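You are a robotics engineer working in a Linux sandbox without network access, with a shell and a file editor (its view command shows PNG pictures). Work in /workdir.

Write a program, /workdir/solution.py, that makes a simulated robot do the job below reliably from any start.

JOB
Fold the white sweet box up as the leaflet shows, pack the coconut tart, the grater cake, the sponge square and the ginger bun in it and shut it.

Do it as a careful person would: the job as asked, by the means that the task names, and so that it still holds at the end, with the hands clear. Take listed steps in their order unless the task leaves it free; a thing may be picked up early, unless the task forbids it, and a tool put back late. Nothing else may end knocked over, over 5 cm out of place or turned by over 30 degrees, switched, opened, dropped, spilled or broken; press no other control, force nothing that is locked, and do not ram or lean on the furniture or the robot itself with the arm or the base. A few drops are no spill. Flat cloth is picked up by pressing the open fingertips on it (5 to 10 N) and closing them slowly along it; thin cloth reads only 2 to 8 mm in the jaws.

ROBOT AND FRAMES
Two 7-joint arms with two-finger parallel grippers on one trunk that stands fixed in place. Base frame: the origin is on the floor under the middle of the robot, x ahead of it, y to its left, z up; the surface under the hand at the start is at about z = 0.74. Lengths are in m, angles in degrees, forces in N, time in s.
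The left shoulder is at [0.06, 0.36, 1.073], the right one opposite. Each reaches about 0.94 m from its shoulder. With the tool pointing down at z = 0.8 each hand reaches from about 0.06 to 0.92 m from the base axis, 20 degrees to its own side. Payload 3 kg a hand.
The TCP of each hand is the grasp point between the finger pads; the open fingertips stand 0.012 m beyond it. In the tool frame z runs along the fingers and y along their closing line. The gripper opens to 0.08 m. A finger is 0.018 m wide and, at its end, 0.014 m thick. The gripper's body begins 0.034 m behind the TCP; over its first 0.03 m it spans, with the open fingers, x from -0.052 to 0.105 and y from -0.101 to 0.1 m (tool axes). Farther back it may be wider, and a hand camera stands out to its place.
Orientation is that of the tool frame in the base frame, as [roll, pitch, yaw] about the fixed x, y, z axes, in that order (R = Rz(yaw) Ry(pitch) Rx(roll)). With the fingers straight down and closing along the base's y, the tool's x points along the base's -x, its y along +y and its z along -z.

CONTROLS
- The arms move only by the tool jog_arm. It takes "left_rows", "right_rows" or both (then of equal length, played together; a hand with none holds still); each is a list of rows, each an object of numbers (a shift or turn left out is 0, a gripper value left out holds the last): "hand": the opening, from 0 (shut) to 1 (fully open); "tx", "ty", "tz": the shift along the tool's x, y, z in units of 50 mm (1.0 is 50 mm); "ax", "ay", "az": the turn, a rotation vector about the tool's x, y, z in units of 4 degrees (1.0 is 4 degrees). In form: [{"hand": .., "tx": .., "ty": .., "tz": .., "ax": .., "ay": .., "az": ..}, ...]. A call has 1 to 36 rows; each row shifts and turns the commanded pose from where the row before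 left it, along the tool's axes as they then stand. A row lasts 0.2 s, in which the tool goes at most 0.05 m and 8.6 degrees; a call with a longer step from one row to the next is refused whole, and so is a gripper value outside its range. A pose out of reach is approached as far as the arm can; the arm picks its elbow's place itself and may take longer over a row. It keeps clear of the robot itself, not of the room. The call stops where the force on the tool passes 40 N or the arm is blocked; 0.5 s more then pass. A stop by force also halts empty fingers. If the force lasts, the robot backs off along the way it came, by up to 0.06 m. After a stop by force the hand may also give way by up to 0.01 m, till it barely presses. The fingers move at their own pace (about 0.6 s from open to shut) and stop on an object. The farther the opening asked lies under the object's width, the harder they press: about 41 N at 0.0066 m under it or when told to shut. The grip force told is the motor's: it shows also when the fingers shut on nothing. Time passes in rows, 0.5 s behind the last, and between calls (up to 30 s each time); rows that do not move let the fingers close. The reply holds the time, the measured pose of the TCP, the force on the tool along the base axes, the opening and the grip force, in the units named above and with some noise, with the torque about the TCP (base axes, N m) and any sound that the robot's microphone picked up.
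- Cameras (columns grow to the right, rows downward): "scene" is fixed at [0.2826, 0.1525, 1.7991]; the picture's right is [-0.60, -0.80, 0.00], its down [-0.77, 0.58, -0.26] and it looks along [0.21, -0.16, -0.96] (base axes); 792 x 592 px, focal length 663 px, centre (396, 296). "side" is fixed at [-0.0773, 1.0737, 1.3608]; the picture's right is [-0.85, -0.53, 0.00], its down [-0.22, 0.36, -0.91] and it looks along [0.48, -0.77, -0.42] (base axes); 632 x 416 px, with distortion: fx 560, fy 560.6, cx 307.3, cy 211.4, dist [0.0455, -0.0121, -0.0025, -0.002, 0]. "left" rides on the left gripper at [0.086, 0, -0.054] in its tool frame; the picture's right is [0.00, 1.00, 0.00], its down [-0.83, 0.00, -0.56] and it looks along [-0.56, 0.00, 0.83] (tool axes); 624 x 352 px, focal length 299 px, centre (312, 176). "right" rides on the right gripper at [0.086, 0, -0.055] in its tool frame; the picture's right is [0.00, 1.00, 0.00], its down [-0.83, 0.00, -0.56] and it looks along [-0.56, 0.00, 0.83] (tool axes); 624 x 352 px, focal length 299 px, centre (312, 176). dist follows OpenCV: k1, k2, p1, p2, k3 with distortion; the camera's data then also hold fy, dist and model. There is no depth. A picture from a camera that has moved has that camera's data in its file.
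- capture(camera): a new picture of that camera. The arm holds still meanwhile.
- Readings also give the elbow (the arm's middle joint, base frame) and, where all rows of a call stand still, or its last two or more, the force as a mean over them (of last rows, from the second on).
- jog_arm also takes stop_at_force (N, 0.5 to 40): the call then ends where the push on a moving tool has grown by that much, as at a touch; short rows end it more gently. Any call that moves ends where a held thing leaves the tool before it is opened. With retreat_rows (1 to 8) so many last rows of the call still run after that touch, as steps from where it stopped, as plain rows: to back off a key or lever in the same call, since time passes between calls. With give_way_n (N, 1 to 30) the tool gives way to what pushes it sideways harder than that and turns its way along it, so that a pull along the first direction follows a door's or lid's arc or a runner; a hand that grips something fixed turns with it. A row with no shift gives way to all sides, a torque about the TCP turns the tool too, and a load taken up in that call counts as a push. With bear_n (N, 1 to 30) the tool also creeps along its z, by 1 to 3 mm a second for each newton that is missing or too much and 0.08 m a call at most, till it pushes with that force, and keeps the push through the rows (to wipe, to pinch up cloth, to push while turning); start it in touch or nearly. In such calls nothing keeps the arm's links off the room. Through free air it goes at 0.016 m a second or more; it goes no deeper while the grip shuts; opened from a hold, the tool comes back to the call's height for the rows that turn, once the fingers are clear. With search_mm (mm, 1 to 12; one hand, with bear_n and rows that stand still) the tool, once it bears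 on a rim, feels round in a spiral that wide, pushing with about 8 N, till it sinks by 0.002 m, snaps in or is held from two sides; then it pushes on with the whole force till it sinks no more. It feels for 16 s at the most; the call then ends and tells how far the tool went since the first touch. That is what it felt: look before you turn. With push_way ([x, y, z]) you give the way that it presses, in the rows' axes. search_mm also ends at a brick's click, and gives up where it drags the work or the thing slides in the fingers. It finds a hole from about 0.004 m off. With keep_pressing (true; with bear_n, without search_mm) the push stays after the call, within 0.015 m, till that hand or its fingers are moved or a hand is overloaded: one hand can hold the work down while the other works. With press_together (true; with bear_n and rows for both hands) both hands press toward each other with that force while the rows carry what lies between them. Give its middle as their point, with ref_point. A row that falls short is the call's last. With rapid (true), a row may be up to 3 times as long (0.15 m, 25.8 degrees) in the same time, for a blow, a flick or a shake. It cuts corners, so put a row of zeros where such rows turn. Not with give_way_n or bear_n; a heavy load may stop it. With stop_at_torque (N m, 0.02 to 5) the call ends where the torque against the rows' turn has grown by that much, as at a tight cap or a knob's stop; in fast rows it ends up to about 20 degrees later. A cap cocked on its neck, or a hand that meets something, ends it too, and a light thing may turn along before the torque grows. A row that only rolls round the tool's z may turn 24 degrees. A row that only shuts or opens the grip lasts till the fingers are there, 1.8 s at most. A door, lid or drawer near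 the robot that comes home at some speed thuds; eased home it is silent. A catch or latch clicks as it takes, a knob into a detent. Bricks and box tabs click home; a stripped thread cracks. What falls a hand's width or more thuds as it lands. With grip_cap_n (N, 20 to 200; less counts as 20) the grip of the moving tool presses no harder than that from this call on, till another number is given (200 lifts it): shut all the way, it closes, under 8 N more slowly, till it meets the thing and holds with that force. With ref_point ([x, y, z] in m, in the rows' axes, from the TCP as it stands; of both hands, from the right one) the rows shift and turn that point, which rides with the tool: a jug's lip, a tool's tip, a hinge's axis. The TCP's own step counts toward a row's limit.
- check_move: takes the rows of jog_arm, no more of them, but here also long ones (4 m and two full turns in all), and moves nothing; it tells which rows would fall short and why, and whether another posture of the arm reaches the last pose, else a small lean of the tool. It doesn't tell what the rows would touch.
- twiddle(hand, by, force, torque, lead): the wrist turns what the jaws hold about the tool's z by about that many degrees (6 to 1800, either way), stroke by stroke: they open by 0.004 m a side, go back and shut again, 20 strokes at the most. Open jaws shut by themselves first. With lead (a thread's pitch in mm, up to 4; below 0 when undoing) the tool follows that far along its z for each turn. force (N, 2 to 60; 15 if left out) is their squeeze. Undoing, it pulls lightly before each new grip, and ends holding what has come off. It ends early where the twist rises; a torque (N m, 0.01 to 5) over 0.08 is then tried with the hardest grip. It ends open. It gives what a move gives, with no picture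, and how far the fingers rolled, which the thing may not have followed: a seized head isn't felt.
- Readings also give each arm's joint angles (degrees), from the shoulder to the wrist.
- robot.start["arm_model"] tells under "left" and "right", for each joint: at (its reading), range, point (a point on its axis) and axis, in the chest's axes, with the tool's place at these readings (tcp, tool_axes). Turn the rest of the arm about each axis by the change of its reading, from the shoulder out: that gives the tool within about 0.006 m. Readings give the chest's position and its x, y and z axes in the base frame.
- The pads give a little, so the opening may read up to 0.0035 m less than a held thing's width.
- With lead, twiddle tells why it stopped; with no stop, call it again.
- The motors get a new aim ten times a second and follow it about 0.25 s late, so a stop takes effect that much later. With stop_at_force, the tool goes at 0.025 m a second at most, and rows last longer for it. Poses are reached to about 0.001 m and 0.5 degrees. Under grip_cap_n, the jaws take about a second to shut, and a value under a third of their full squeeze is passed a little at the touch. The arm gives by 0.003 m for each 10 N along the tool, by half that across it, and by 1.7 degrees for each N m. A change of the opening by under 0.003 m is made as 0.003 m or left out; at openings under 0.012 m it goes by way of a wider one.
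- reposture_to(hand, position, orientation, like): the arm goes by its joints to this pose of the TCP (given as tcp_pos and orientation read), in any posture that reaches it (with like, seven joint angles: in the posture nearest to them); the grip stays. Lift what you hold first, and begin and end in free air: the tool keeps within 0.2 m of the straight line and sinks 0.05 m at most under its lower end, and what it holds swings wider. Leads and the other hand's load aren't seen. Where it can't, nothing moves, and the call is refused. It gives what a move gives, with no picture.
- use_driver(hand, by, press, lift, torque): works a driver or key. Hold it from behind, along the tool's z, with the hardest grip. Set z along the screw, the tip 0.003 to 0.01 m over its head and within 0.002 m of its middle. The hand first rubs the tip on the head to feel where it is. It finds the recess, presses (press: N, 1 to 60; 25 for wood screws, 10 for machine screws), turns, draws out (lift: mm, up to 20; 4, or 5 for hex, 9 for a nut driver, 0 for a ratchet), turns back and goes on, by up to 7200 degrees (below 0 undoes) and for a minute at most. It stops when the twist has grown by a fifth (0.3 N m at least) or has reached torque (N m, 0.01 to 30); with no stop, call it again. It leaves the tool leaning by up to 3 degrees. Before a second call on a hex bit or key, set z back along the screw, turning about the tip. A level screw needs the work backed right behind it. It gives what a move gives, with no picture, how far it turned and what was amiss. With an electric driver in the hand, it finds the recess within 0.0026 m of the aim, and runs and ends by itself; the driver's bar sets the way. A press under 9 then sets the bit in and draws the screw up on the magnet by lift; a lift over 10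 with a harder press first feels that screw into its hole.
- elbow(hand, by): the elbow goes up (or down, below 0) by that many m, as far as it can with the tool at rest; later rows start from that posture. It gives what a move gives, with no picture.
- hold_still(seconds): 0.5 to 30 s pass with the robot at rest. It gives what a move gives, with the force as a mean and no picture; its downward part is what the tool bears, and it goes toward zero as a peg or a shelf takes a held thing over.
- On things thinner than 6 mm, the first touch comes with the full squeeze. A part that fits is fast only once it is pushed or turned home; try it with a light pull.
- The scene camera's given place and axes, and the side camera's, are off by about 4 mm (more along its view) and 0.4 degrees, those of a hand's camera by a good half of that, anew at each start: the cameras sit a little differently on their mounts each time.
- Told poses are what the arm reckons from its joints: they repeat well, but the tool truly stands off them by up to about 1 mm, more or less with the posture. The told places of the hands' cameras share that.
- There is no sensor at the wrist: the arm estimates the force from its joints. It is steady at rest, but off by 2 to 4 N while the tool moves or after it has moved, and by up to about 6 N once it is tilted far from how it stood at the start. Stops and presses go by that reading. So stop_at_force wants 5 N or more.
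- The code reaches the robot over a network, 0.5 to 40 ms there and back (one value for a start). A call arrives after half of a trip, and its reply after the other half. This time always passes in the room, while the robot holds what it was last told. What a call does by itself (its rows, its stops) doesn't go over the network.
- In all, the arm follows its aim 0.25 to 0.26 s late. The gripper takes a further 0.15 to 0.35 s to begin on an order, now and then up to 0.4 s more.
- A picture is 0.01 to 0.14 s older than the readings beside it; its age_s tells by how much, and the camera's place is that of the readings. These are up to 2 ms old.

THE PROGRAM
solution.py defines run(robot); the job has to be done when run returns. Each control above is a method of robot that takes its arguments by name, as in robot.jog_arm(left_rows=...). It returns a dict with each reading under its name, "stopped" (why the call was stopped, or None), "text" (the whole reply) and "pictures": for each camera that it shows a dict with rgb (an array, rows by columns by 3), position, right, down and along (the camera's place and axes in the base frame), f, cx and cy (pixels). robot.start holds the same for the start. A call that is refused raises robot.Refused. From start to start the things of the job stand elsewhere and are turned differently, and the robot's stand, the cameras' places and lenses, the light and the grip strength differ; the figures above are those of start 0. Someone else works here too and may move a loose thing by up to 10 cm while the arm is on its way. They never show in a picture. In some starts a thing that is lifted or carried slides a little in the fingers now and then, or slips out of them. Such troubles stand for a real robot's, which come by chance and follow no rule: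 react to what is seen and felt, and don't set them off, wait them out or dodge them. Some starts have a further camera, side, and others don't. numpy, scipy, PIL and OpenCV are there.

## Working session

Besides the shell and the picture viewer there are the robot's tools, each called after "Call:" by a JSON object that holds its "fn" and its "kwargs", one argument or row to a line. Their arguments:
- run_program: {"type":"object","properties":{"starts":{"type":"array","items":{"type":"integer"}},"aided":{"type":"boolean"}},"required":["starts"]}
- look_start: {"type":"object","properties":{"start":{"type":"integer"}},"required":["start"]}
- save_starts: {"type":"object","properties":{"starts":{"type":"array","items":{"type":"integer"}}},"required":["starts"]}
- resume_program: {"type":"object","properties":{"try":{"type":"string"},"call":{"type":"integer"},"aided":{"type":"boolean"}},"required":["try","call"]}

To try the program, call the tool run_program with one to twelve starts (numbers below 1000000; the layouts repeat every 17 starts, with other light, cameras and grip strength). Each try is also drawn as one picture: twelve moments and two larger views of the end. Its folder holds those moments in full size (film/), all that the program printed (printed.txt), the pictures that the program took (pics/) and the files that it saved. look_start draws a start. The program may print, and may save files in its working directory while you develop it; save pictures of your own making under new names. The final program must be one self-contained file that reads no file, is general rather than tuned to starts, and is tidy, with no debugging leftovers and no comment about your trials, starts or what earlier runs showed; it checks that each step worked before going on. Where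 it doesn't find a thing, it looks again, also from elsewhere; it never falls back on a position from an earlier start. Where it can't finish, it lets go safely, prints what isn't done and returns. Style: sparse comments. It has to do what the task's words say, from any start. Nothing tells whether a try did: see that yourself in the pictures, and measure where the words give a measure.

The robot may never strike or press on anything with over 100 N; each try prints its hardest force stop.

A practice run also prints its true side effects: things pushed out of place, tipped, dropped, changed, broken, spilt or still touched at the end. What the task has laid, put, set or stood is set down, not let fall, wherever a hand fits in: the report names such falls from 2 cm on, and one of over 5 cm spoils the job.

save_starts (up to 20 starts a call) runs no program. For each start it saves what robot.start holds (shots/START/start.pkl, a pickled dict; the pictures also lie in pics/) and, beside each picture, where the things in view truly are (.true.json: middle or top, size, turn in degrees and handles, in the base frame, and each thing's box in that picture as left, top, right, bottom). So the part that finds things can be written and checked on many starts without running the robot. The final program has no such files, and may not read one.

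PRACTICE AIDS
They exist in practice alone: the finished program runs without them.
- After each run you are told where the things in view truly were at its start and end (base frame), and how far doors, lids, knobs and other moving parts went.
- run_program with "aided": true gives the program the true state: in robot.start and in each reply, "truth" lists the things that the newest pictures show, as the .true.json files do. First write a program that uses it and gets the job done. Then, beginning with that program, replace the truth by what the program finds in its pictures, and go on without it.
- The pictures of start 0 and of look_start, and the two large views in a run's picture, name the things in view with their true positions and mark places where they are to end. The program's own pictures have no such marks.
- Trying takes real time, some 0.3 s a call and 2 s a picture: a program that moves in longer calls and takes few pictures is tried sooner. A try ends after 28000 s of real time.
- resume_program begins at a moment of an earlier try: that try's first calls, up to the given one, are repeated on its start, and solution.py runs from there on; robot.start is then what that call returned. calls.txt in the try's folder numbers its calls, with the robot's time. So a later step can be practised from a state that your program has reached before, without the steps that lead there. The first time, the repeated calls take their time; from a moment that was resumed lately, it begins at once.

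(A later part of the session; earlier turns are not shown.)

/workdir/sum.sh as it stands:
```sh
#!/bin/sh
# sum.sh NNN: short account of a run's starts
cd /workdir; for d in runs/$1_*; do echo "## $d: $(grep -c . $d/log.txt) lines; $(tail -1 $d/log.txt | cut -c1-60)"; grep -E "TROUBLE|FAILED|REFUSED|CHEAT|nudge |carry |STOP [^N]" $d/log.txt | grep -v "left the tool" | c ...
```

Call:
{"fn": "run_program", "kwargs": {
  "starts": [0,8,10,1,2,3],
  "aided": true
}}

```text
start 0: the program ran to its end; ended at 689 s after 472 calls; force stops 0; side effects: none; picture: runs/101_start0/film.png
truly, at the start (base frame, m): white sweet box middle [0.533, 0.143, 0.741], turned 5.0 degrees; coconut tart middle [0.629, -0.336, 0.762], turned 9.0 degrees; white sweet box inside top [0.533, 0.145, 0.743], turned 5.0 degrees; grater cake middle [0.616, -0.255, 0.762], turned 13.0 degrees; sponge square middle [0.604, -0.174, 0.762], turned 4.0 degrees; ginger bun middle [0.591, -0.093, 0.762], turned 9.0 degrees; white sweet box back wall middle [0.525, 0.254, 0.741], turned to -0.0 degrees (shut 90.0, open 0.0); white sweet box right side middle [0.639, 0.152, 0.741], turned to 0.0 degrees (shut 90.0, open 0.0); white sweet box left side middle [0.428, 0.135, 0.741], turned to -0.0 degrees (shut 90.0, open 0.0); white sweet box right back ear middle [0.63, 0.262, 0.741], turned to 0.0 degrees (shut 90.0, open 0.0); cooling board middle [0.61, -0.214, 0.746], turned 9.0 degrees; white sweet box left back ear middle [0.419, 0.245, 0.741], turned to 0.0 degrees (shut 90.0, open 0.0); white sweet box front wall middle [0.542, 0.032, 0.741], turned to -0.0 degrees (shut 90.0, open 0.0); white sweet box wall top middle [0.544, 0.005, 0.741], turned to -0.0 degrees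 (shut 90.0, open 0.0); white sweet box right front ear middle [0.648, 0.04, 0.741], turned to -0.0 degrees (shut 90.0, open 0.0); white sweet box lid middle [0.516, 0.36, 0.741], turned to 0.0 degrees (shut 90.0, open 0.0)
truly, at the end (base frame, m): white sweet box middle [0.56, 0.12, 0.741], turned 20.0 degrees; coconut tart middle [0.63, -0.336, 0.762], turned 11.0 degrees; white sweet box inside top [0.559, 0.121, 0.743], turned 20.0 degrees; grater cake middle [0.616, -0.255, 0.762], turned 13.0 degrees; sponge square middle [0.604, -0.174, 0.762], turned 4.0 degrees; ginger bun middle [0.591, -0.093, 0.762], turned 9.0 degrees; cooling board middle [0.61, -0.214, 0.746], turned 9.0 degrees; white sweet box lid flap middle [0.5, 0.284, 0.927], turned to 100.1 degrees (shut 90.0, open 0.0); white sweet box right lid wing middle [0.592, 0.285, 0.859], turned to 61.4 degrees (shut 90.0, open 0.0); white sweet box lid middle [0.506, 0.268, 0.849], turned to 19.9 degrees (shut 90.0, open 0.0); white sweet box left lid wing middle [0.43, 0.226, 0.859], turned to 61.5 degrees (shut 90.0, open 0.0); white sweet box right back ear middle [0.583, 0.217, 0.767], turned to 88.5 degrees (shut 90.0, open 0.0); white sweet box back wall middle [0.524, 0.218, 0.759], turned to 43.9 degrees (shut 90.0, open 0.0); white sweet box left front ear middle [0.539, 0.023, 0.767], turned to 89.6 degrees (shut 90.0, open 0.0); white sweet box wall top middle [0.588, 0.041, 0.791], turned to 80.2 degrees (shut 90.0, open 0.0); white sweet box front wall middle [0.589, 0.038, 0.766], turned to 89.5 degrees (shut 90.0, open 0.0)
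truly, parts that move: white sweet box back wall turns from 90 (shut) to 0 (open) degrees: -0 at the start, -1.4 to 44.3 on the way, 43.9 at the end; white sweet box right side turns from 90 (shut) to 0 (open) degrees: 0 at the start, 0 to 149.2 on the way, 88.8 at the end; white sweet box left side turns from 90 (shut) to 0 (open) degrees: -0 at the start, -0.1 to 151.4 on the way, 88.8 at the end; white sweet box right back ear turns from 90 (shut) to 0 (open) degrees: 0 at the start, -30.2 to 155.1 on the way, 88.5 at the end; white sweet box left back ear turns from 90 (shut) to 0 (open) degrees: 0 at the start, -38.3 to 154.9 on the way, 88.3 at the end; white sweet box front wall turns from 90 (shut) to 0 (open) degrees: -0 at the start, -0.2 to 90.5 on the way, 89.5 at the end; white sweet box wall top turns from 90 (shut) to 0 (open) degrees: -0 at the start, -0.1 to 97.8 on the way, 80.2 at the end; white sweet box right front ear turns from 90 (shut) to 0 (open) degrees: -0 at the start, -29.8 to 107.7 on the way, 89.6 at the end
pack: jog_arm was refused: row 1 steps farther than a row can; nothing moved
Not done: pack coconut tart, pack grater cake, pack sponge square, pack ginger bun, fold_lid_in, shut_lid

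start 8: the program ran to its end; ended at 745 s after 514 calls; force stops 0; side effects: none; picture: runs/101_start8/film.png
truly, at the start (base frame, m): white sweet box middle [0.594, 0.172, 0.741], turned 26.0 degrees; coconut tart middle [0.608, -0.134, 0.762], turned -78.0 degrees; white sweet box inside top [0.594, 0.174, 0.743], turned 26.0 degrees; grater cake middle [0.688, -0.117, 0.762], turned -74.0 degrees; sponge square middle [0.768, -0.1, 0.762], turned -83.0 degrees; ginger bun middle [0.848, -0.082, 0.762], turned -78.0 degrees; white sweet box right back ear middle [0.641, 0.318, 0.741], turned to 0.0 degrees (shut 90.0, open 0.0); white sweet box back wall middle [0.545, 0.272, 0.741], turned to -0.0 degrees (shut 90.0, open 0.0); white sweet box right lid wing middle [0.583, 0.412, 0.741], turned to 0.0 degrees (shut 90.0, open 0.0); white sweet box lid middle [0.498, 0.367, 0.741], turned to 0.0 degrees (shut 90.0, open 0.0); white sweet box right side middle [0.69, 0.219, 0.741], turned to -0.0 degrees (shut 90.0, open 0.0); white sweet box left back ear middle [0.45, 0.225, 0.741], turned to 0.0 degrees (shut 90.0, open 0.0); cooling board middle [0.728, -0.108, 0.746], turned -78.0 degrees; white sweet box left lid wing middle [0.411, 0.328, 0.741], turned to 0.0 degrees (shut 90.0, open 0.0); white sweet box left side middle [0.499, 0.125, 0.741], turned to 0.0 degrees (shut 90.0, open 0.0); white sweet box lid flap middle [0.454, 0.458, 0.741], turned to 0.0 degrees (shut 90.0, open 0.0)
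truly, at the end (base frame, m): white sweet box middle [0.561, 0.12, 0.741], turned 20.0 degrees; coconut tart middle [0.582, 0.167, 0.753], turned 32.0 degrees; white sweet box inside top [0.561, 0.122, 0.743], turned 20.0 degrees; grater cake middle [0.617, -0.134, 0.762], turned -68.0 degrees; sponge square middle [0.768, -0.1, 0.762], turned -83.0 degrees; ginger bun middle [0.848, -0.082, 0.762], turned -78.0 degrees; cooling board middle [0.728, -0.108, 0.746], turned -78.0 degrees; white sweet box wall top middle [0.59, 0.042, 0.791], turned to 80.6 degrees (shut 90.0, open 0.0); white sweet box right front ear middle [0.639, 0.06, 0.767], turned to 89.6 degrees (shut 90.0, open 0.0); white sweet box front wall middle [0.591, 0.039, 0.766], turned to 89.5 degrees (shut 90.0, open 0.0); white sweet box inner wall middle [0.588, 0.046, 0.767], turned to 98.4 degrees (shut 90.0, open 0.0); white sweet box left front ear middle [0.54, 0.024, 0.767], turned to 89.6 degrees (shut 90.0, open 0.0); white sweet box lid flap middle [0.501, 0.284, 0.927], turned to 100.4 degrees (shut 90.0, open 0.0); white sweet box right lid wing middle [0.593, 0.286, 0.859], turned to 60.5 degrees (shut 90.0, open 0.0); white sweet box lid middle [0.507, 0.269, 0.849], turned to 20.0 degrees (shut 90.0, open 0.0); white sweet box right side middle [0.638, 0.149, 0.766], turned to 88.7 degrees (shut 90.0, open 0.0)
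truly, parts that move: white sweet box right back ear turns from 90 (shut) to 0 (open) degrees: 0 at the start, -30.9 to 155.1 on the way, 88.5 at the end; white sweet box back wall turns from 90 (shut) to 0 (open) degrees: -0 at the start, -1 to 43.9 on the way, 43.8 at the end; white sweet box right lid wing turns from 90 (shut) to 0 (open) degrees: 0 at the start, 0 to 120.4 on the way, 60.5 at the end; white sweet box lid turns from 90 (shut) to 0 (open) degrees: 0 at the start, -3.2 to 43 on the way, 20 at the end; white sweet box right side turns from 90 (shut) to 0 (open) degrees: -0 at the start, -0.1 to 149.4 on the way, 88.7 at the end; white sweet box left back ear turns from 90 (shut) to 0 (open) degrees: 0 at the start, -37 to 154.6 on the way, 88.2 at the end; white sweet box left lid wing turns from 90 (shut) to 0 (open) degrees: 0 at the start, 0 to 120.5 on the way, 60.6 at the end; white sweet box left side turns from 90 (shut) to 0 (open) degrees: 0 at the start, -0.1 to 151.1 on the way, 88.8 at the end
pack: the grater cake is not between the jaws
Not done: pack grater cake, pack sponge square, pack ginger bun, fold_lid_in, shut_lid

start 10: the program ran to its end; ended at 850 s after 603 calls; force stops 0; side effects: none; picture: runs/101_start10/film.png
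truly, at the start (base frame, m): white sweet box middle [0.635, 0.219, 0.741], turned 5.0 degrees; coconut tart middle [0.633, -0.254, 0.762], turned -23.0 degrees; white sweet box inside top [0.635, 0.22, 0.743], turned 5.0 degrees; grater cake middle [0.665, -0.178, 0.762], turned -19.0 degrees; sponge square middle [0.698, -0.103, 0.762], turned -28.0 degrees; ginger bun middle [0.73, -0.027, 0.762], turned -23.0 degrees; white sweet box left side middle [0.529, 0.209, 0.741], turned to 0.0 degrees (shut 90.0, open 0.0); white sweet box left back ear middle [0.52, 0.32, 0.741], turned to 0.0 degrees (shut 90.0, open 0.0); white sweet box back wall middle [0.625, 0.329, 0.741], turned to -0.0 degrees (shut 90.0, open 0.0); white sweet box left front ear middle [0.539, 0.097, 0.741], turned to -0.0 degrees (shut 90.0, open 0.0); white sweet box front wall middle [0.645, 0.108, 0.741], turned to -0.0 degrees (shut 90.0, open 0.0); white sweet box right side middle [0.741, 0.228, 0.741], turned to 0.0 degrees (shut 90.0, open 0.0); white sweet box left lid wing middle [0.52, 0.43, 0.741], turned to 0.0 degrees (shut 90.0, open 0.0); white sweet box wall top middle [0.647, 0.08, 0.741], turned to -0.0 degrees (shut 90.0, open 0.0); white sweet box right back ear middle [0.731, 0.338, 0.741], turned to 0.0 degrees (shut 90.0, open 0.0); white sweet box lid middle [0.616, 0.435, 0.741], turned to 0.0 degrees (shut 90.0, open 0.0)
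truly, at the end (base frame, m): white sweet box middle [0.562, 0.118, 0.741], turned 21.0 degrees; coconut tart middle [0.581, 0.164, 0.753], turned 114.0 degrees; white sweet box inside top [0.562, 0.12, 0.743], turned 21.0 degrees; grater cake middle [0.515, 0.141, 0.753], turned 156.0 degrees; sponge square middle [0.606, 0.098, 0.753], turned 65.0 degrees; ginger bun middle [0.541, 0.074, 0.753], turned 123.0 degrees; white sweet box left side middle [0.486, 0.089, 0.766], turned to 88.8 degrees (shut 90.0, open 0.0); white sweet box right side middle [0.639, 0.147, 0.766], turned to 88.7 degrees (shut 90.0, open 0.0); white sweet box right front ear middle [0.641, 0.058, 0.767], turned to 89.6 degrees (shut 90.0, open 0.0); white sweet box left front ear middle [0.542, 0.021, 0.767], turned to 89.6 degrees (shut 90.0, open 0.0); white sweet box wall top middle [0.592, 0.04, 0.791], turned to 79.9 degrees (shut 90.0, open 0.0); white sweet box left lid wing middle [0.436, 0.217, 0.859], turned to 69.1 degrees (shut 90.0, open 0.0); white sweet box right lid wing middle [0.593, 0.276, 0.859], turned to 69.2 degrees (shut 90.0, open 0.0); white sweet box left back ear middle [0.482, 0.177, 0.767], turned to 88.4 degrees (shut 90.0, open 0.0); white sweet box inner wall middle [0.59, 0.043, 0.768], turned to 99.1 degrees (shut 90.0, open 0.0); white sweet box right back ear middle [0.584, 0.216, 0.767], turned to 88.7 degrees (shut 90.0, open 0.0)
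truly, parts that move: white sweet box left side turns from 90 (shut) to 0 (open) degrees: 0 at the start, -0.1 to 151.6 on the way, 88.8 at the end; white sweet box left back ear turns from 90 (shut) to 0 (open) degrees: 0 at the start, -38.9 to 154.8 on the way, 88.4 at the end; white sweet box back wall turns from 90 (shut) to 0 (open) degrees: -0 at the start, -1 to 76.1 on the way, 76.1 at the end; white sweet box left front ear turns from 90 (shut) to 0 (open) degrees: -0 at the start, -38.5 to 108.1 on the way, 89.6 at the end; white sweet box front wall turns from 90 (shut) to 0 (open) degrees: -0 at the start, -0.2 to 90.5 on the way, 89.5 at the end; white sweet box right side turns from 90 (shut) to 0 (open) degrees: 0 at the start, 0 to 148.8 on the way, 88.7 at the end; white sweet box left lid wing turns from 90 (shut) to 0 (open) degrees: 0 at the start, 0 to 121 on the way, 69.1 at the end; white sweet box wall top turns from 90 (shut) to 0 (open) degrees: -0 at the start, -0.1 to 97.5 on the way, 79.9 at the end
fold_lid_in: the lid rests at 27 degrees
Not done: fold_lid_in, shut_lid

start 1: the program ran to its end; ended at 341 s after 192 calls; force stops 1, the hardest at 40 N; side effects: sweet box inner is still touched; sweet box left side is still touched; picture: runs/101_start1/film.png
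truly, at the start (base frame, m): white sweet box middle [0.382, 0.224, 0.741], turned -16.0 degrees; coconut tart middle [0.568, -0.017, 0.762], turned -162.0 degrees; white sweet box inside top [0.383, 0.226, 0.743], turned -16.0 degrees; grater cake middle [0.593, -0.095, 0.762], turned -158.0 degrees; sponge square middle [0.619, -0.173, 0.762], turned -167.0 degrees; ginger bun middle [0.644, -0.251, 0.762], turned -162.0 degrees; leaflet middle [0.752, 0.352, 0.873], turned -87.0 degrees; white sweet box right back ear middle [0.514, 0.302, 0.741], turned to 0.0 degrees (shut 90.0, open 0.0); cooling board middle [0.606, -0.134, 0.746], turned -162.0 degrees; white sweet box right lid wing middle [0.534, 0.41, 0.741], turned to 0.0 degrees (shut 90.0, open 0.0); white sweet box right side middle [0.485, 0.195, 0.741], turned to 0.0 degrees (shut 90.0, open 0.0); white sweet box back wall middle [0.412, 0.331, 0.741], turned to -0.0 degrees (shut 90.0, open 0.0); white sweet box lid middle [0.441, 0.433, 0.741], turned to 0.0 degrees (shut 90.0, open 0.0); white sweet box lid flap middle [0.468, 0.531, 0.741], turned to 0.0 degrees (shut 90.0, open 0.0); white sweet box right front ear middle [0.454, 0.087, 0.741], turned to -0.0 degrees (shut 90.0, open 0.0); white sweet box left lid wing middle [0.349, 0.462, 0.741], turned to 0.0 degrees (shut 90.0, open 0.0)
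truly, at the end (base frame, m): white sweet box middle [0.44, 0.164, 0.741], turned -21.0 degrees; coconut tart middle [0.568, -0.017, 0.762], turned -162.0 degrees; white sweet box inside top [0.441, 0.166, 0.743], turned -21.0 degrees; grater cake middle [0.593, -0.095, 0.762], turned -158.0 degrees; sponge square middle [0.619, -0.173, 0.762], turned -167.0 degrees; ginger bun middle [0.644, -0.251, 0.762], turned -162.0 degrees; white sweet box inner wall middle [0.381, 0.009, 0.741], turned to 0.0 degrees (shut 90.0, open 0.0); white sweet box left side middle [0.381, 0.187, 0.758], turned to 138.4 degrees (shut 90.0, open 0.0); white sweet box wall top middle [0.39, 0.034, 0.742], turned to -0.1 degrees (shut 90.0, open 0.0); white sweet box front wall middle [0.4, 0.06, 0.742], turned to 0.0 degrees (shut 90.0, open 0.0); white sweet box left front ear middle [0.339, 0.083, 0.76], turned to -6.7 degrees (shut 90.0, open 0.0); white sweet box left back ear middle [0.419, 0.291, 0.76], turned to -6.9 degrees (shut 90.0, open 0.0); white sweet box right front ear middle [0.484, 0.028, 0.765], turned to -12.1 degrees (shut 90.0, open 0.0); white sweet box back wall middle [0.48, 0.268, 0.742], turned to 0.0 degrees (shut 90.0, open 0.0); white sweet box right side middle [0.518, 0.134, 0.766], turned to 84.9 degrees (shut 90.0, open 0.0); white sweet box right back ear middle [0.563, 0.235, 0.765], turned to -12.4 degrees (shut 90.0, open 0.0)
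truly, parts that move: white sweet box right back ear turns from 90 (shut) to 0 (open) degrees: 0 at the start, -32 to 2.6 on the way, -12.4 at the end; white sweet box right lid wing turns from 90 (shut) to 0 (open) degrees: 0 at the start, 0 to 0.6 on the way, 0.6 at the end; white sweet box right side turns from 90 (shut) to 0 (open) degrees: 0 at the start, 0 to 149.8 on the way, 84.9 at the end; white sweet box back wall turns from 90 (shut) to 0 (open) degrees: -0 at the start, -0.9 to 4 on the way, 0 at the end; white sweet box lid turns from 90 (shut) to 0 (open) degrees: 0 at the start, -0.1 to 0.2 on the way, -0.1 at the end; white sweet box lid flap turns from 90 (shut) to 0 (open) degrees: 0 at the start, 0 to 0 on the way, 0 at the end; white sweet box right front ear turns from 90 (shut) to 0 (open) degrees: -0 at the start, -31.6 to -0 on the way, -12.1 at the end; white sweet box left lid wing turns from 90 (shut) to 0 (open) degrees: 0 at the start, 0 to 1.4 on the way, 1.3 at the end
fold_back_corners: stopped in row 13 (left hand): the force on the tool passed its limit at 40 N (the readings are from after the stop); the commanded pose is now the measured one
Not done: fold_back_corners, fold_front, fold_lid_parts, bend_lid, pack coconut tart, pack grater cake, pack sponge square, pack ginger bun, fold_lid_in, shut_lid

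start 2: the program ran to its end; ended at 245 s after 168 calls; force stops 1, the hardest at 40 N; side effects: sweet box inner is still touched; sweet box left side is still touched; picture: runs/101_start2/film.png
truly, at the start (base frame, m): white sweet box middle [0.517, 0.191, 0.741], turned 50.0 degrees; coconut tart middle [0.457, -0.146, 0.762], turned -87.0 degrees; white sweet box inside top [0.516, 0.192, 0.743], turned 50.0 degrees; grater cake middle [0.539, -0.142, 0.762], turned -83.0 degrees; sponge square middle [0.621, -0.139, 0.762], turned -92.0 degrees; ginger bun middle [0.703, -0.135, 0.762], turned -87.0 degrees; cooling board middle [0.58, -0.14, 0.746], turned -87.0 degrees; white sweet box right side middle [0.585, 0.272, 0.741], turned to -0.0 degrees (shut 90.0, open 0.0); white sweet box right front ear middle [0.672, 0.2, 0.741], turned to -0.0 degrees (shut 90.0, open 0.0); white sweet box right back ear middle [0.5, 0.343, 0.741], turned to 0.0 degrees (shut 90.0, open 0.0); white sweet box left front ear middle [0.536, 0.037, 0.741], turned to -0.0 degrees (shut 90.0, open 0.0); white sweet box front wall middle [0.603, 0.119, 0.741], turned to -0.0 degrees (shut 90.0, open 0.0); white sweet box back wall middle [0.432, 0.262, 0.741], turned to -0.0 degrees (shut 90.0, open 0.0); white sweet box wall top middle [0.624, 0.102, 0.741], turned to -0.0 degrees (shut 90.0, open 0.0); leaflet middle [0.865, 0.16, 0.873], turned -100.0 degrees; white sweet box inner wall middle [0.646, 0.084, 0.741], turned to 0.0 degrees (shut 90.0, open 0.0)
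truly, at the end (base frame, m): white sweet box middle [0.574, 0.201, 0.741], turned 1.0 degrees; coconut tart middle [0.457, -0.146, 0.762], turned -87.0 degrees; white sweet box inside top [0.574, 0.202, 0.743], turned 1.0 degrees; grater cake middle [0.539, -0.142, 0.762], turned -83.0 degrees; sponge square middle [0.621, -0.139, 0.762], turned -92.0 degrees; ginger bun middle [0.703, -0.135, 0.762], turned -87.0 degrees; white sweet box inner wall middle [0.577, 0.034, 0.741], turned to 0.0 degrees (shut 90.0, open 0.0); white sweet box left side middle [0.51, 0.2, 0.759], turned to 136.0 degrees (shut 90.0, open 0.0); white sweet box wall top middle [0.577, 0.062, 0.741], turned to -0.0 degrees (shut 90.0, open 0.0); white sweet box front wall middle [0.576, 0.089, 0.741], turned to -0.0 degrees (shut 90.0, open 0.0); white sweet box left front ear middle [0.511, 0.087, 0.76], turned to -4.2 degrees (shut 90.0, open 0.0); white sweet box left back ear middle [0.506, 0.31, 0.76], turned to -4.3 degrees (shut 90.0, open 0.0); white sweet box right front ear middle [0.665, 0.091, 0.765], turned to -11.2 degrees (shut 90.0, open 0.0); white sweet box back wall middle [0.572, 0.312, 0.741], turned to 0.0 degrees (shut 90.0, open 0.0); white sweet box right side middle [0.657, 0.202, 0.766], turned to 85.4 degrees (shut 90.0, open 0.0); cooling board middle [0.58, -0.14, 0.746], turned -87.0 degrees
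truly, parts that move: white sweet box right side turns from 90 (shut) to 0 (open) degrees: -0 at the start, -0 to 149.3 on the way, 85.4 at the end; white sweet box right front ear turns from 90 (shut) to 0 (open) degrees: -0 at the start, -30 to -0 on the way, -11.2 at the end; white sweet box right back ear turns from 90 (shut) to 0 (open) degrees: 0 at the start, -30.3 to 2.8 on the way, -11.4 at the end; white sweet box left front ear turns from 90 (shut) to 0 (open) degrees: -0 at the start, -4.2 to 1.4 on the way, -4.2 at the end; white sweet box front wall turns from 90 (shut) to 0 (open) degrees: -0 at the start, -0 to 1.3 on the way, -0 at the end; white sweet box back wall turns from 90 (shut) to 0 (open) degrees: -0 at the start, -0.9 to 4.1 on the way, 0 at the end; white sweet box wall top turns from 90 (shut) to 0 (open) degrees: -0 at the start, -0.1 to -0 on the way, -0 at the end; white sweet box inner wall turns from 90 (shut) to 0 (open) degrees: 0 at the start, 0 to 0.1 on the way, 0 at the end
fold_back_corners: stopped in row 13 (left hand): the force on the tool passed its limit at 40 N (the readings are from after the stop); the commanded pose is now the measured one
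Not done: fold_back_corners, fold_front, fold_lid_parts, bend_lid, pack coconut tart, pack grater cake, pack sponge square, pack ginger bun, fold_lid_in, shut_lid

start 3: the program ran to its end; ended at 853 s after 598 calls; force stops 0; side effects: none; picture: runs/101_start3/film.png
truly, at the start (base frame, m): white sweet box middle [0.5, 0.208, 0.741], turned -7.0 degrees; coconut tart middle [0.635, -0.133, 0.762], turned 162.0 degrees; white sweet box inside top [0.501, 0.21, 0.743], turned -7.0 degrees; grater cake middle [0.609, -0.211, 0.762], turned 166.0 degrees; sponge square middle [0.583, -0.288, 0.762], turned 157.0 degrees; ginger bun middle [0.557, -0.366, 0.762], turned 162.0 degrees; cooling board middle [0.596, -0.249, 0.746], turned 162.0 degrees; white sweet box right side middle [0.606, 0.195, 0.741], turned to 0.0 degrees (shut 90.0, open 0.0); white sweet box right back ear middle [0.62, 0.304, 0.741], turned to 0.0 degrees (shut 90.0, open 0.0); white sweet box right front ear middle [0.592, 0.083, 0.741], turned to -0.0 degrees (shut 90.0, open 0.0); leaflet middle [0.872, 0.054, 0.873], turned -83.0 degrees; white sweet box back wall middle [0.514, 0.318, 0.741], turned to -0.0 degrees (shut 90.0, open 0.0); white sweet box front wall middle [0.486, 0.098, 0.741], turned to -0.0 degrees (shut 90.0, open 0.0); white sweet box wall top middle [0.483, 0.07, 0.741], turned to -0.0 degrees (shut 90.0, open 0.0); white sweet box right lid wing middle [0.623, 0.415, 0.741], turned to 0.0 degrees (shut 90.0, open 0.0); white sweet box inner wall middle [0.48, 0.043, 0.741], turned to 0.0 degrees (shut 90.0, open 0.0)
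truly, at the end (base frame, m): white sweet box middle [0.53, 0.192, 0.741], turned 4.0 degrees; coconut tart middle [0.562, 0.23, 0.753], turned -112.0 degrees; white sweet box inside top [0.53, 0.194, 0.743], turned 4.0 degrees; grater cake middle [0.493, 0.226, 0.753], turned -41.0 degrees; sponge square middle [0.571, 0.159, 0.753], turned -41.0 degrees; ginger bun middle [0.499, 0.156, 0.753], turned -79.0 degrees; white sweet box wall top middle [0.537, 0.109, 0.791], turned to 85.8 degrees (shut 90.0, open 0.0); white sweet box left front ear middle [0.484, 0.105, 0.766], turned to 89.6 degrees (shut 90.0, open 0.0); white sweet box left lid wing middle [0.453, 0.188, 0.769], turned to 87.8 degrees (shut 90.0, open 0.0); white sweet box left side middle [0.449, 0.186, 0.766], turned to 89.4 degrees (shut 90.0, open 0.0); white sweet box lid middle [0.53, 0.197, 0.788], turned to 91.2 degrees (shut 90.0, open 0.0); white sweet box inner wall middle [0.536, 0.113, 0.767], turned to 93.3 degrees (shut 90.0, open 0.0); white sweet box lid flap middle [0.536, 0.119, 0.766], turned to 98.6 degrees (shut 90.0, open 0.0); white sweet box front wall middle [0.537, 0.106, 0.766], turned to 89.4 degrees (shut 90.0, open 0.0); white sweet box right front ear middle [0.589, 0.113, 0.766], turned to 89.6 degrees (shut 90.0, open 0.0); white sweet box left back ear middle [0.47, 0.271, 0.766], turned to 90.0 degrees (shut 90.0, open 0.0)
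truly, parts that move: white sweet box right side turns from 90 (shut) to 0 (open) degrees: 0 at the start, 0 to 149.6 on the way, 89.4 at the end; white sweet box right back ear turns from 90 (shut) to 0 (open) degrees: 0 at the start, -31.3 to 154.9 on the way, 89 at the end; white sweet box right front ear turns from 90 (shut) to 0 (open) degrees: -0 at the start, -30.9 to 107.5 on the way, 89.6 at the end; white sweet box back wall turns from 90 (shut) to 0 (open) degrees: -0 at the start, -0.9 to 88.7 on the way, 88.7 at the end; white sweet box front wall turns from 90 (shut) to 0 (open) degrees: -0 at the start, -0.2 to 90.5 on the way, 89.4 at the end; white sweet box wall top turns from 90 (shut) to 0 (open) degrees: -0 at the start, -0.1 to 97.9 on the way, 85.8 at the end; white sweet box right lid wing turns from 90 (shut) to 0 (open) degrees: 0 at the start, 0 to 121.6 on the way, 87.8 at the end; white sweet box inner wall turns from 90 (shut) to 0 (open) degrees: 0 at the start, 0 to 102.1 on the way, 93.3 at the end
Done.
```

```bash
cd /workdir; ./sum.sh 101; for k in 1 2; do echo "--- $k"; tail -22 runs/101_start$k/log.txt | cut -c1-230; done
```

```text
## runs/101_start0: 194 lines; END t=689 pics 111
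95 carry [529.2 141.1   5.9] [560. 235.   4.]
429 carry [562.5 235.7   3. ] [560. 120.  20.]
466 REFUSED jog_arm was refused: row 1 steps farther than a row can; nothing moved
472 TROUBLE jog_arm was refused: row 1 steps farther than a row can; nothing moved
## runs/101_start1: 76 lines; END t=341 pics 54
91 carry [378.  223.1 -15.1] [464. 235.  16.]
151 carry [462.5 235.1  15.4] [432. 165. -20.]
192 jog_arm TEXT [] STOP stopped in row 13 (left hand): the force on the tool passed its limit at 40 N (the readings are from after the stop); the commanded pose is now t
192 TROUBLE stopped in row 13 (left hand): the force on the tool passed its limit at 40 N (the readings are from after the stop); the commanded pose is now the measured o
## runs/101_start10: 249 lines; END t=849 pics 133
86 carry [632.3 215.5   5.6] [560. 200.   4.]
420 carry [564.5 202.8   2.4] [560. 120.  20.]
603 TROUBLE the lid rests at 27 degrees
## runs/101_start2: 71 lines; END t=245 pics 50
85 carry [517.2 187.   50.4] [560. 200.   4.]
168 jog_arm TEXT [] STOP stopped in row 13 (left hand): the force on the tool passed its limit at 40 N (the readings are from after the stop); the commanded pose is now t
168 TROUBLE stopped in row 13 (left hand): the force on the tool passed its limit at 40 N (the readings are from after the stop); the commanded pose is now the measured o
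## runs/101_start3: 243 lines; END t=853 pics 133
133 carry [490.6 206.6  -6.6] [528. 200.   4.]
## runs/101_start8: 209 lines; END t=744 pics 119
38 nudge 0 30
96 carry [564.5 158.4  25.1] [560. 200.   4.]
442 carry [567.  205.7   3.3] [560. 120.  20.]
514 TROUBLE the grater cake is not between the jaws
12:32:41
--- 1
151 == fold_back_corners t=244
151 carry [462.5 235.1  15.4] [432. 165. -20.]
151 plan l 180 room 5
154 look ls d0 sh0.97 [463. 235.  15.] err[ 0.7 -1.   0.2]  0.4s
158 seize l[104.  40.  44.] e[-0.4 -0.1 -0.4] w2.4/33 RS=60 LS=61 box[-1.3  1.4  2. ] -0 t0
164 look ls d1 sh0.96 [432. 166. -20.] err[-0.2 -1.1  0.1]  0.4s
164 make_room back 69.9s
164 plan r (0, -174, -90, 10, 0) room 3
167 look rs d0 sh0.96 [431. 166. -20.] err[-0.6 -1.  -0. ]  0.4s
170 hold r[  -0. -176.   16.] e[-0.1  0.3  7. ] w69.3/0 RS=60 LS=60 box[0.2 1.1 2. ] 0 t0
170 == overfold_side 1 t=302
170 plan l -90 room 40
173 look lr d0 sh0.86 [432. 166. -20.] err[-0.4 -0.9 -0.1]  0.3s
177 over l[59. 10. 33.] e[1.4 0.4 8.5] w0.0/24 RB=-32 RS=150 RF=-32 LS=60 box[0.1 1.  1. ] -0 t0
181 look lr d0 sh0.87 [432. 166. -20.] err[-0.4 -0.6  0.1] RS=88(85)~15.0 0.4s
181 == overfold_side -1 t=320
181 plan l 90 room 4
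189 look lr d1 sh0.91 [431. 167. -20.] err[-0.6 -0.1  0.1] RS=89(85) 0.3s
192 jog_arm TEXT [] STOP stopped in row 13 (left hand): the force on the tool passed its limit at 40 N (the readings are from after the stop); the commanded pose is now the measured one
192 TROUBLE stopped in row 13 (left hand): the force on the tool passed its limit at 40 N (the readings are from after the stop); the commanded pose is now the measured one
192 halt l[-60.  11.  39.] e[0. 0. 0.] w0.0/0 r[   1. -176.   17.] e[1.1 1.  7.4] w69.6/0 RB=-12 RS=85 RF=-12 LB=-7 LS=138 LF=-7 box[9.1 0.2 1. ] -1 t0
END t=341 pics 54
--- 2
131 look rs d1 sh0.98 [558. 202.   3.] err[0.1 0.7 0.1]  0.4s
135 shut r[-119.    0.   26.] e[0.6 0.1 5.4] w11.9/32 RS=68 LS=27 box[ 0.8 -0.8  1. ] -0 t0
137 flip r[-99.  -1.  49.] e[-0.2 -0.5  0.6] w2.3/32 RS=68 LS=66 box[ 2.8 -0.9  2. ] -0 t1
139 bent r[-65.   1.  50.] e[ 0.6  0.7 -0.1] w2.2/32 RS=68 LS=108 box[2.  1.2 1. ] 1 t0
145 look rs d2 sh0.98 [560. 201.   3.] err[0.4 0.5 0. ] LS=61(61)~1.0 0.6s
145 == fold_back_corners t=210
145 make_room back 1.2s
145 plan r (0, -174, -90, 5, 180) room 32
148 look rs d0 sh0.98 [560. 201.   3.] err[0.1 0.1 0.1]  0.4s
151 hold r[   1. -175.   16.] e[0.7 0.1 7. ] w69.7/0 RS=68 LS=61 box[-0.1 -0.1  2. ] -0 t0
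151 == overfold_side 1 t=220
151 plan l -90 room 44
154 look lr d1 sh0.90 [560. 201.   3.] err[ 0.4 -0.3  0. ]  0.3s
158 over l[61. 10. 34.] e[2.7 0.1 9.4] w0.0/24 RS=149 RF=-30 RB=-30 LS=61 box[-0.3  1.3  1. ] -0 t0
162 look lr d0 sh0.88 [561. 201.   3.] err[ 0.6 -1.4 -0.1] RS=88(86)~15.0 0.5s
162 == overfold_side -1 t=236
162 plan l -90 room 45
165 look lr d0 sh0.91 [560. 201.   3.] err[ 0.3 -1.4 -0. ]  0.3s
168 jog_arm TEXT [] STOP stopped in row 13 (left hand): the force on the tool passed its limit at 40 N (the readings are from after the stop); the commanded pose is now the measured one
168 TROUBLE stopped in row 13 (left hand): the force on the tool passed its limit at 40 N (the readings are from after the stop); the commanded pose is now the measured one
168 halt l[-58.  10.  39.] e[0. 0. 0.] w0.2/0 r[   3. -174.   16.] e[3.1 0.  7.5] w69.7/0 RS=85 RF=-11 RB?=-11 LF=-4 LS=136 LB=-4 box[13.7 -0.4  1. ] -2 t0
END t=245 pics 50
```

View /workdir/runs/101_start2/film.png

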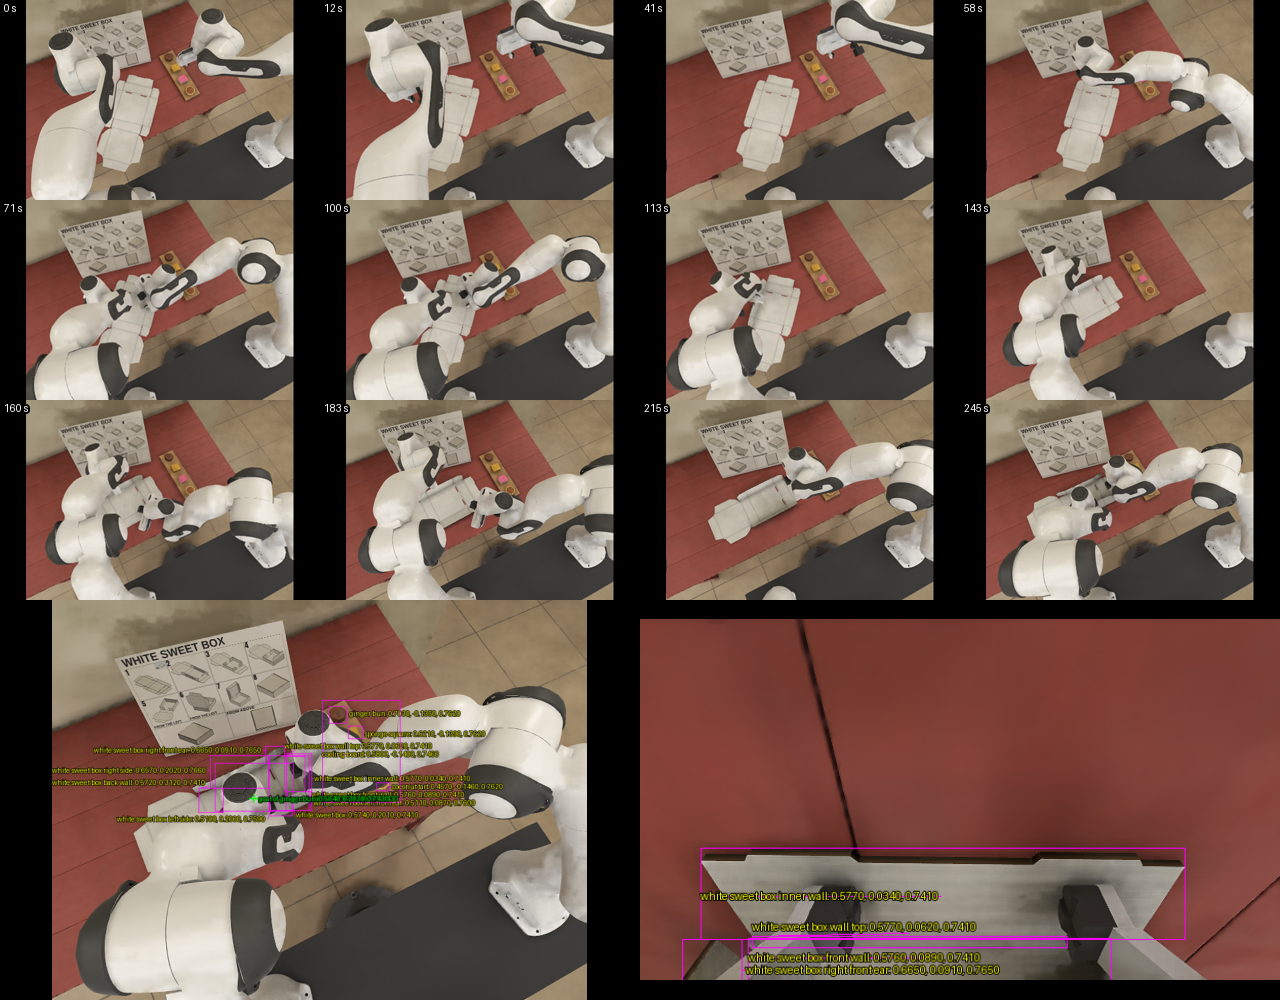

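```bash
cd /workdir; for d in runs/09[0-9]_* runs/10[01]_*; do grep -E " over " $d/log.txt 2>/dev/null | sed "s#^#$(basename $d) #" | cut -c1-170; done | tail -50
```

```text
092_start1 187 over l[61.  9. 36.] e[ 1.  -0.5  5.8] w0.0/24 RB=-22 RS=146 RF=-21 LS=61 box[-0.5  1.7  1. ] 0 t0
092_start1 203 over l[-60.  10.  35.] e[-0.   0.2  4.5] w0.0/24 RB=-6 RS=83 RF=-6 LB=-26 LS=147 LF=-26 box[2.4 1.4 1. ] -0 t0
092_start10 171 over l[62. 10. 36.] e[ 1.7 -0.2  6.2] w0.0/24 LS=60 RS=145 RB=-20 RF=-19 box[-1.5  1.   1. ] 0 t0
092_start10 182 over l[-59.  10.  36.] e[1.6 0.2 5.6] w0.0/24 LS=146 LB=-22 LF=-22 RS=83 RB=-6 RF=-5 box[4.1 1.5 1. ] -1 t0
092_start2 158 over l[62. 10. 36.] e[2.1 0.4 6.2] w0.0/24 RS=145 RF=-20 RB=-20 LS=61 box[-0.8  1.4  1. ] -1 t0
092_start2 169 over l[-59.  10.  35.] e[ 1.5 -0.   5.3] w0.0/25 RS=84 RF=-6 RB?=-6 LF=-23 LS=146 LB=-23 box[3.5 0.4 1. ] -1 t0
092_start7 168 over l[62. 10. 36.] e[2.1 0.3 6.1] w0.0/28 RS=146 RF=-20 LS=60 RB=-21 box[-0.7  3.1  1. ] 1 t0
092_start7 179 over l[-60.  10.  35.] e[ 0.5 -0.5  4.6] w0.0/29 RS=84 RF=-6 LS=147 LF=-25 LB=-25 RB=-6 box[2.5 3.1 1. ] -1 t0
093_start0 168 over l[60. 11. 34.] e[2.2 0.4 9. ] w0.0/31 RS=149 LS=61 RB=-30 RF=-30 box[-0.7  2.9  1. ] 0 t0
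093_start0 179 over l[-57.  10.  32.] e[1.3 0.1 7.3] w0.0/32 RS=86 LS=152 RB=-11 LB=-40 RF=-11 LF=-40 box[3.2 1.5 1. ] -1 t0
093_start10 168 over l[60. 10. 33.] e[ 2.4 -0.1  8.7] w0.0/25 LS=61 RS=149 RB=-30 RF=-29 box[-0.1  1.5  1. ] 0 t0
093_start10 179 over l[-57.  10.  32.] e[1.3 0.1 7.3] w0.0/25 LS=151 LB=-38 LF=-38 RS=85 RB=-11 RF=-11 box[3.5 1.5 1. ] -1 t0
093_start7 168 over l[61. 10. 33.] e[ 2.7 -0.1  9.2] w0.0/29 RS=149 RF=-30 LS=60 RB=-31 box[-0.2  1.2  1. ] 0 t0
093_start7 179 over l[-57.  10.  32.] e[ 1.5 -0.1  7.4] w0.0/29 RS=86 RF=-12 LS=151 LF=-36 LB=-36 RB=-12 box[3.9 0.6 1. ] -1 t0
100_start0 159 over l[61. 10. 34.] e[2.9 0.2 9.1] w0.0/32 RS=149 LS=61 RB=-30 RF=-30 box[0.3 2.  1. ] 1 t0
100_start0 170 over l[-56.   9.  32.] e[ 1.8 -0.5  7.6] w0.0/32 RS=85 LS=151 RB=-11 LB=-37 RF=-11 LF=-36 box[4.6 1.4 1. ] -1 t0
100_start10 177 over l[60. 10. 33.] e[ 2.3 -0.2  8.9] w0.0/26 LS=60 RS=149 RB=-30 RF=-29 box[-0.7  1.3  1. ] 0 t0
100_start10 188 over l[-56.  10.  32.] e[1.5 0.  7.3] w0.0/26 LS=152 LB=-40 LF=-39 RS=85 RB=-11 RF=-11 box[4.1 0.9 1. ] -1 t0
100_start2 158 over l[61. 11. 34.] e[3.2 0.4 9.2] w0.0/24 RS=149 RF=-30 RB=-30 LS=61 box[-0.3  0.6  1. ] -0 t0
100_start2 169 over l[-56.  10.  32.] e[ 2.3 -0.2  7.9] w0.0/24 RS=86 RF=-11 RB?=-11 LF=-36 LS=151 LB=-36 box[5.1 0.3 1. ] -1 t0
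100_start4 143 over l[61. 11. 34.] e[3.1 0.8 9.3] w0.0/22 LS=60 RF=-28 RS=149 RB=-29 box[-0.   0.7  1. ] 0 t0
100_start4 154 over l[-56.  10.  32.] e[2.3 0.1 7.6] w0.0/22 LF=-36 LS=151 LB=-36 RF=-10 RS=85 RB=-11 box[ 4.7 -0.6  1. ] -2 t0
100_start8 169 over l[61.  9. 34.] e[ 2.6 -0.8  9.3] w0.0/17 RB=-30 RS=149 LS=60 RF=-30 box[0.1 2.  1. ] 0 t0
100_start8 180 over l[-56.   9.  32.] e[ 2.  -0.3  7.6] w0.0/16 RB=-12 RS=86 LB=-38 LS=152 LF=-38 RF=-12 box[4.3 0.4 1. ] -1 t0
101_start0 168 over l[61. 10. 33.] e[2.6 0.  9.2] w0.0/31 RS=149 LS=61 RB=-30 RF=-30 box[-0.5  1.8  1. ] 0 t0
101_start0 179 over l[-57.  10.  32.] e[ 1.5 -0.   7.3] w0.0/31 RS=86 LS=151 RB=-12 LB=-38 RF=-11 LF=-38 box[3.8 1.  1. ] -1 t0
101_start1 177 over l[59. 10. 33.] e[1.4 0.4 8.5] w0.0/24 RB=-32 RS=150 RF=-32 LS=60 box[0.1 1.  1. ] -0 t0
101_start10 159 over l[61. 10. 33.] e[2.8 0.1 8.8] w0.0/26 LS=61 RS=149 RB=-29 RF=-28 box[-0.8  1.   1. ] 0 t0
101_start10 170 over l[-57.  10.  32.] e[1.2 0.2 7. ] w0.0/25 LS=152 LB=-39 LF=-38 RS=85 RB=-11 RF=-10 box[4.  0.7 1. ] -0 t0
101_start2 158 over l[61. 10. 34.] e[2.7 0.1 9.4] w0.0/24 RS=149 RF=-30 RB=-30 LS=61 box[-0.3  1.3  1. ] -0 t0
101_start3 160 over l[60. 11. 33.] e[1.8 0.8 8.6] w0.0/34 RS=150 RB=-31 RF=-31 LS=61 box[0.1 2.4 1. ] -0 t0
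101_start3 171 over l[-57.  10.  32.] e[ 0.6 -0.1  7.2] w0.0/34 RS=85 RB=-12 RF=-12 LS=151 LB=-38 LF=-37 box[3.3 2.  1. ] -0 t0
101_start8 169 over l[61. 10. 34.] e[2.7 0.2 9.2] w0.0/17 RB=-31 RS=149 LS=60 RF=-30 box[-0.   1.4  1. ] 0 t0
101_start8 180 over l[-56.  10.  32.] e[1.8 0.3 7.8] w0.0/17 RB=-12 RS=86 LB=-37 LS=151 LF=-37 RF=-12 box[ 4.8 -0.2  1. ] -1 t0
```

```bash
cd /workdir; echo; tail -16 runs/101_start0/log.txt | cut -c1-200; echo; tail -32 runs/101_start8/log.txt | cut -c1-200; echo;  tail -22 runs/101_start10/log.txt | cut -c1-250
```

```text
443 look rs d0 sh0.97 [560. 120.  20.] err[-0.2 -0.3 -0.1] WT=89(80) IW=90(99) 0.4s
443 make_room shut 3.3s
443 make_room pack 0.1s
443 == pack coconut tart t=652
443 plan r (-86, 0, 45) room 59
  find coconut tart [ 629. -335.  -45.] 1.0 1.0 0.1
446 sweet ('coconut tart', array([ -89.6, -451.2,   12. ]), array([0., 1.]), 36, 0.762, 0)
452 take 54 54.1 0.03333333333333333
457 take 45.5 45.8 2.7000000000000006
460 keep 45.8 2.1999999999999997
464 keep 45.8 2.3333333333333335
465 jog_arm TEXT [] STOP stopped in row 3 (right hand): the held thing left the tool; the commanded pose is now the measured one
466 REFUSED jog_arm was refused: row 1 steps farther than a row can; nothing moved
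472 TROUBLE jog_arm was refused: row 1 steps farther than a row can; nothing moved
472 halt l[128. 394. 180.] e[ 0.1 -0.4  0.3] w0.0/30 r[ -90. -451.  110.] e[-0.3  0.2  0.1] w59.6/0 BW=44 RS?=89 LS?=89 RB=88 LB?=88 FW=90 WT=80 RF?=90 LID=20 LF=90 FL=100 LW=62 RW=61 IW?=99 box[0.3 0
END t=689 pics 111

440 look slr d1 sh0.98 [567. 206.   3.] err[1.  0.7 0. ] WT=90(81) IW=90(98) BW=47~0.9 LID=19(20)~1.0 1.0s
442 make_room shut 0.1s
442 carry [567.  205.7   3.3] [560. 120.  20.]
442 plan r (0, 0) room 76
445 look rs d0 sh0.97 [567. 206.   3.] err[1.2 0.9 0.1] WT=90(81) IW=90(98) 0.4s
449 seize r[ -0. -83.  39.] e[-0.2  0.3 -0.3] w9.4/23 RB=89 RW?=60 LID=20 RS=89 LB?=88 LW?=61 LS=89 FL=100 LF=90 RF=90 FW=90 WT=81 IW=99 box[-1.2  0.2  1. ] -0 t0
455 look rs d2 sh0.97 [561. 122.  20.] err[0.5 0.6 0.2] WT=90(81) IW=90(98) 0.4s
455 make_room pack 2.4s
455 == pack coconut tart t=672
455 plan r (-71, 0, 45) room 59
  find coconut tart [ 607.  -132.   -48.8] 1.0 1.0 0.12
458 sweet ('coconut tart', array([ -43.5, -254.1,   12. ]), array([-1.,  2.]), 29, 0.762, 0)
464 take 54 54.4 0.06666666666666667
469 take 45.5 46.300000000000004 1.7333333333333332
472 keep 46.300000000000004 1.8333333333333333
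476 keep 46.300000000000004 1.8
479 look rs d1 sh0.97 [561. 121.  20.] err[ 1.  -0.3  0.1] WT=90(81) IW=90(98) 0.4s
482 keep 46.300000000000004 1.8
484 placed r[34. 37. 24.] e[0.2 0.8 0.3] w46.3/2 RB=88 BW=44 RW?=60 LID?=20 RS=89 LB=88 LW?=61 LS=89 FL?=100 LF=90 RF=90 FW=90 WT=81 IW=98 box[-0.8  0.6  1. ] -0 t0
  find coconut tart [580.6 167.2 -62.5] 1.0 1.0 0.1
487 sweet ('coconut tart', array([34.3, 36.9,  3. ]), array([-1.4,  0.2]), -4, 0.753, 0)
487 == pack grater cake t=714
487 plan r (-3, 0, 135) room 59
  find grater cake [ 688.  -116.   -73.8] 1.0 0.95 0.04
490 sweet ('grater cake', array([  38.3, -265.9,   12. ]), array([0., 1.]), 0, 0.762, 0)
496 take 50 50.2 0.06666666666666667
501 take 44.2 44.3 0.10000000000000002
506 take 40.7 41.2 0.03333333333333333
509 keep 41.2 0.10000000000000002
514 TROUBLE the grater cake is not between the jaws
514 halt l[120. 364. 179.] e[ 0.1  0.  -0.1] w0.0/16 r[  38. -266.  110.] e[-0.  -0.2  0.1] w55.3/0 RB?=88 BW?=44 RW=60 LID=20 RS=89 LB?=88 LW?=61 LS?=89 FL=100 LF=90 RF=90 FW=90 WT=81 IW=98 box[-0.2 
END t=744 pics 119

567 look rs d1 sh0.98 [562. 121.  20.] err[0.1 0.8 0.1] WT=89(80) IW=90(99) 0.4s
570 keep 41.6 4.133333333333334
572 placed r[-34. -32.  23.] e[ 0.  -0.1 -0.1] w41.6/4 LS=89 LB=88 BW=43 LF=90 FW=90 RS=89 LW?=61 WT=80 RB=88 LID?=20 FL?=100 RW?=61 RF=90 IW=99 box[-0.4 -0.7  1. ] -0 t0
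  find ginger bun [540.2  79.1 -62.5] 1.0 0.9 0.0
575 sweet ('ginger bun', array([-34.9, -31.7,   3. ]), array([0.2, 1.1]), -4, 0.753, 0)
575 == fold_lid_in t=805
575 make_room shut 0.2s
577 plan l (20, 0) room 115
581 look slr d1 sh0.99 [562. 120.  20.] err[-0.   0.3 -0.2] WT=90(80) BW=43(43)~1.1 LID=20(20)~1.2 RB=93(88) 0.9s
581 plan r 22 room 79
586 plan l 22 room 79
590 look slr d0 sh0.98 [562. 120.  20.] err[-0.1  0.  -0.1] RB=93(88) 0.5s
593 squeezed l[ 93. 172. 166.] e[ 0.1 -0.8  0.1] w0.0/24 r[-94. 172. 166.] e[-1.  -0.3 -0.3] w0.0/22 LS=89 LB=88 BW=42 LF=90 FW?=90 RS=89 LW=88 WT?=80 RB=88 LID=20 FL=100 RW=88 RF?=90 IW?=99 box[ 0.1 -0.1  1. ] 0 t0
594 path l[ 94.  98. 180.] e[ 0.5 -0.1 -0.6] w0.0/24 r[-94.  98. 180.] e[-0.8 -0.8 -0.5] w0.0/22 LS=89 LB=88 BW=63 LF=90 FW?=90 RS=89 LW=89 WT?=80 RB=88 LID=25 FL=100 RW=88 RF?=90 IW?=99 box[ 0.4 -2.3  1. ] 0 t0
595 path l[ 94.  44. 168.] e[ 0.9 -0.3 -0.2] w0.0/24 r[-94.  43. 168.] e[-0.8 -0.4 -0.2] w0.0/22 LS=89 LB=88 BW=76 LF=90 FW?=90 RS=89 LW=89 WT?=80 RB=88 LID=32 FL=100 RW=88 RF?=90 IW?=99 box[ 0.4 -2.3  1. ] 0 t0
596 path l[ 94.   8. 145.] e[ 1.  -0.   0.2] w0.0/25 r[-94.   8. 146.] e[-0.9 -0.2  0.4] w0.0/22 LS=89 LB=89 BW?=76 LF=90 FW?=90 RS=89 LW=88 WT?=80 RB=89 LID=42 FL=100 RW=88 RF=90 IW?=99 box[-0.6 -1.9  1. ] 0 t0
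597 path l[ 93. -16. 116.] e[ 0.3 -0.1  0.1] w0.0/24 r[-94. -16. 116.] e[-0.9 -0.4  0.4] w0.0/22 LS=89 LB=90 BW?=76 LF=90 FW?=90 RS=89 LW=88 WT=80 RB?=89 LID=52 FL=100 RW=89 RF=90 IW?=99 box[-0.2 -1.   1. ] 0 t0
598 path l[ 94. -28.  82.] e[0.8 0.3 0.3] w0.0/24 r[-93. -29.  82.] e[-0.3 -0.2  0.3] w0.0/22 LS=89 LB?=90 BW?=76 LF=90 FW?=90 RS=89 LW=89 WT=80 RB?=89 LID=67 FL=100 RW=88 RF=90 IW=99 box[-0.6 -1.9  1. ] 0 t0
603 look slr d2 sh0.99 [563. 119.  20.] err[ 0.9  0.7 -0.2] WT=90(80) IW=90(99) BW=42~1.1 LID=27~1.2 RW=90(69) LW=90(69) 1.1s
603 TROUBLE the lid rests at 27 degrees
603 halt l[115. -28. 151.] e[ 0.2  0.2 -0. ] w0.0/24 r[-117.  -26.  152.] e[-0.6 -0.2  0.3] w0.0/22 LS=89 LB=88 BW?=76 LF=90 FW?=90 RS=89 LW=69 WT=80 RB=89 LID?=67 FL?=100 RW=69 RF=90 IW=99 box[-1.1 -0.4  1. ] 1 t0
END t=849 pics 133
```

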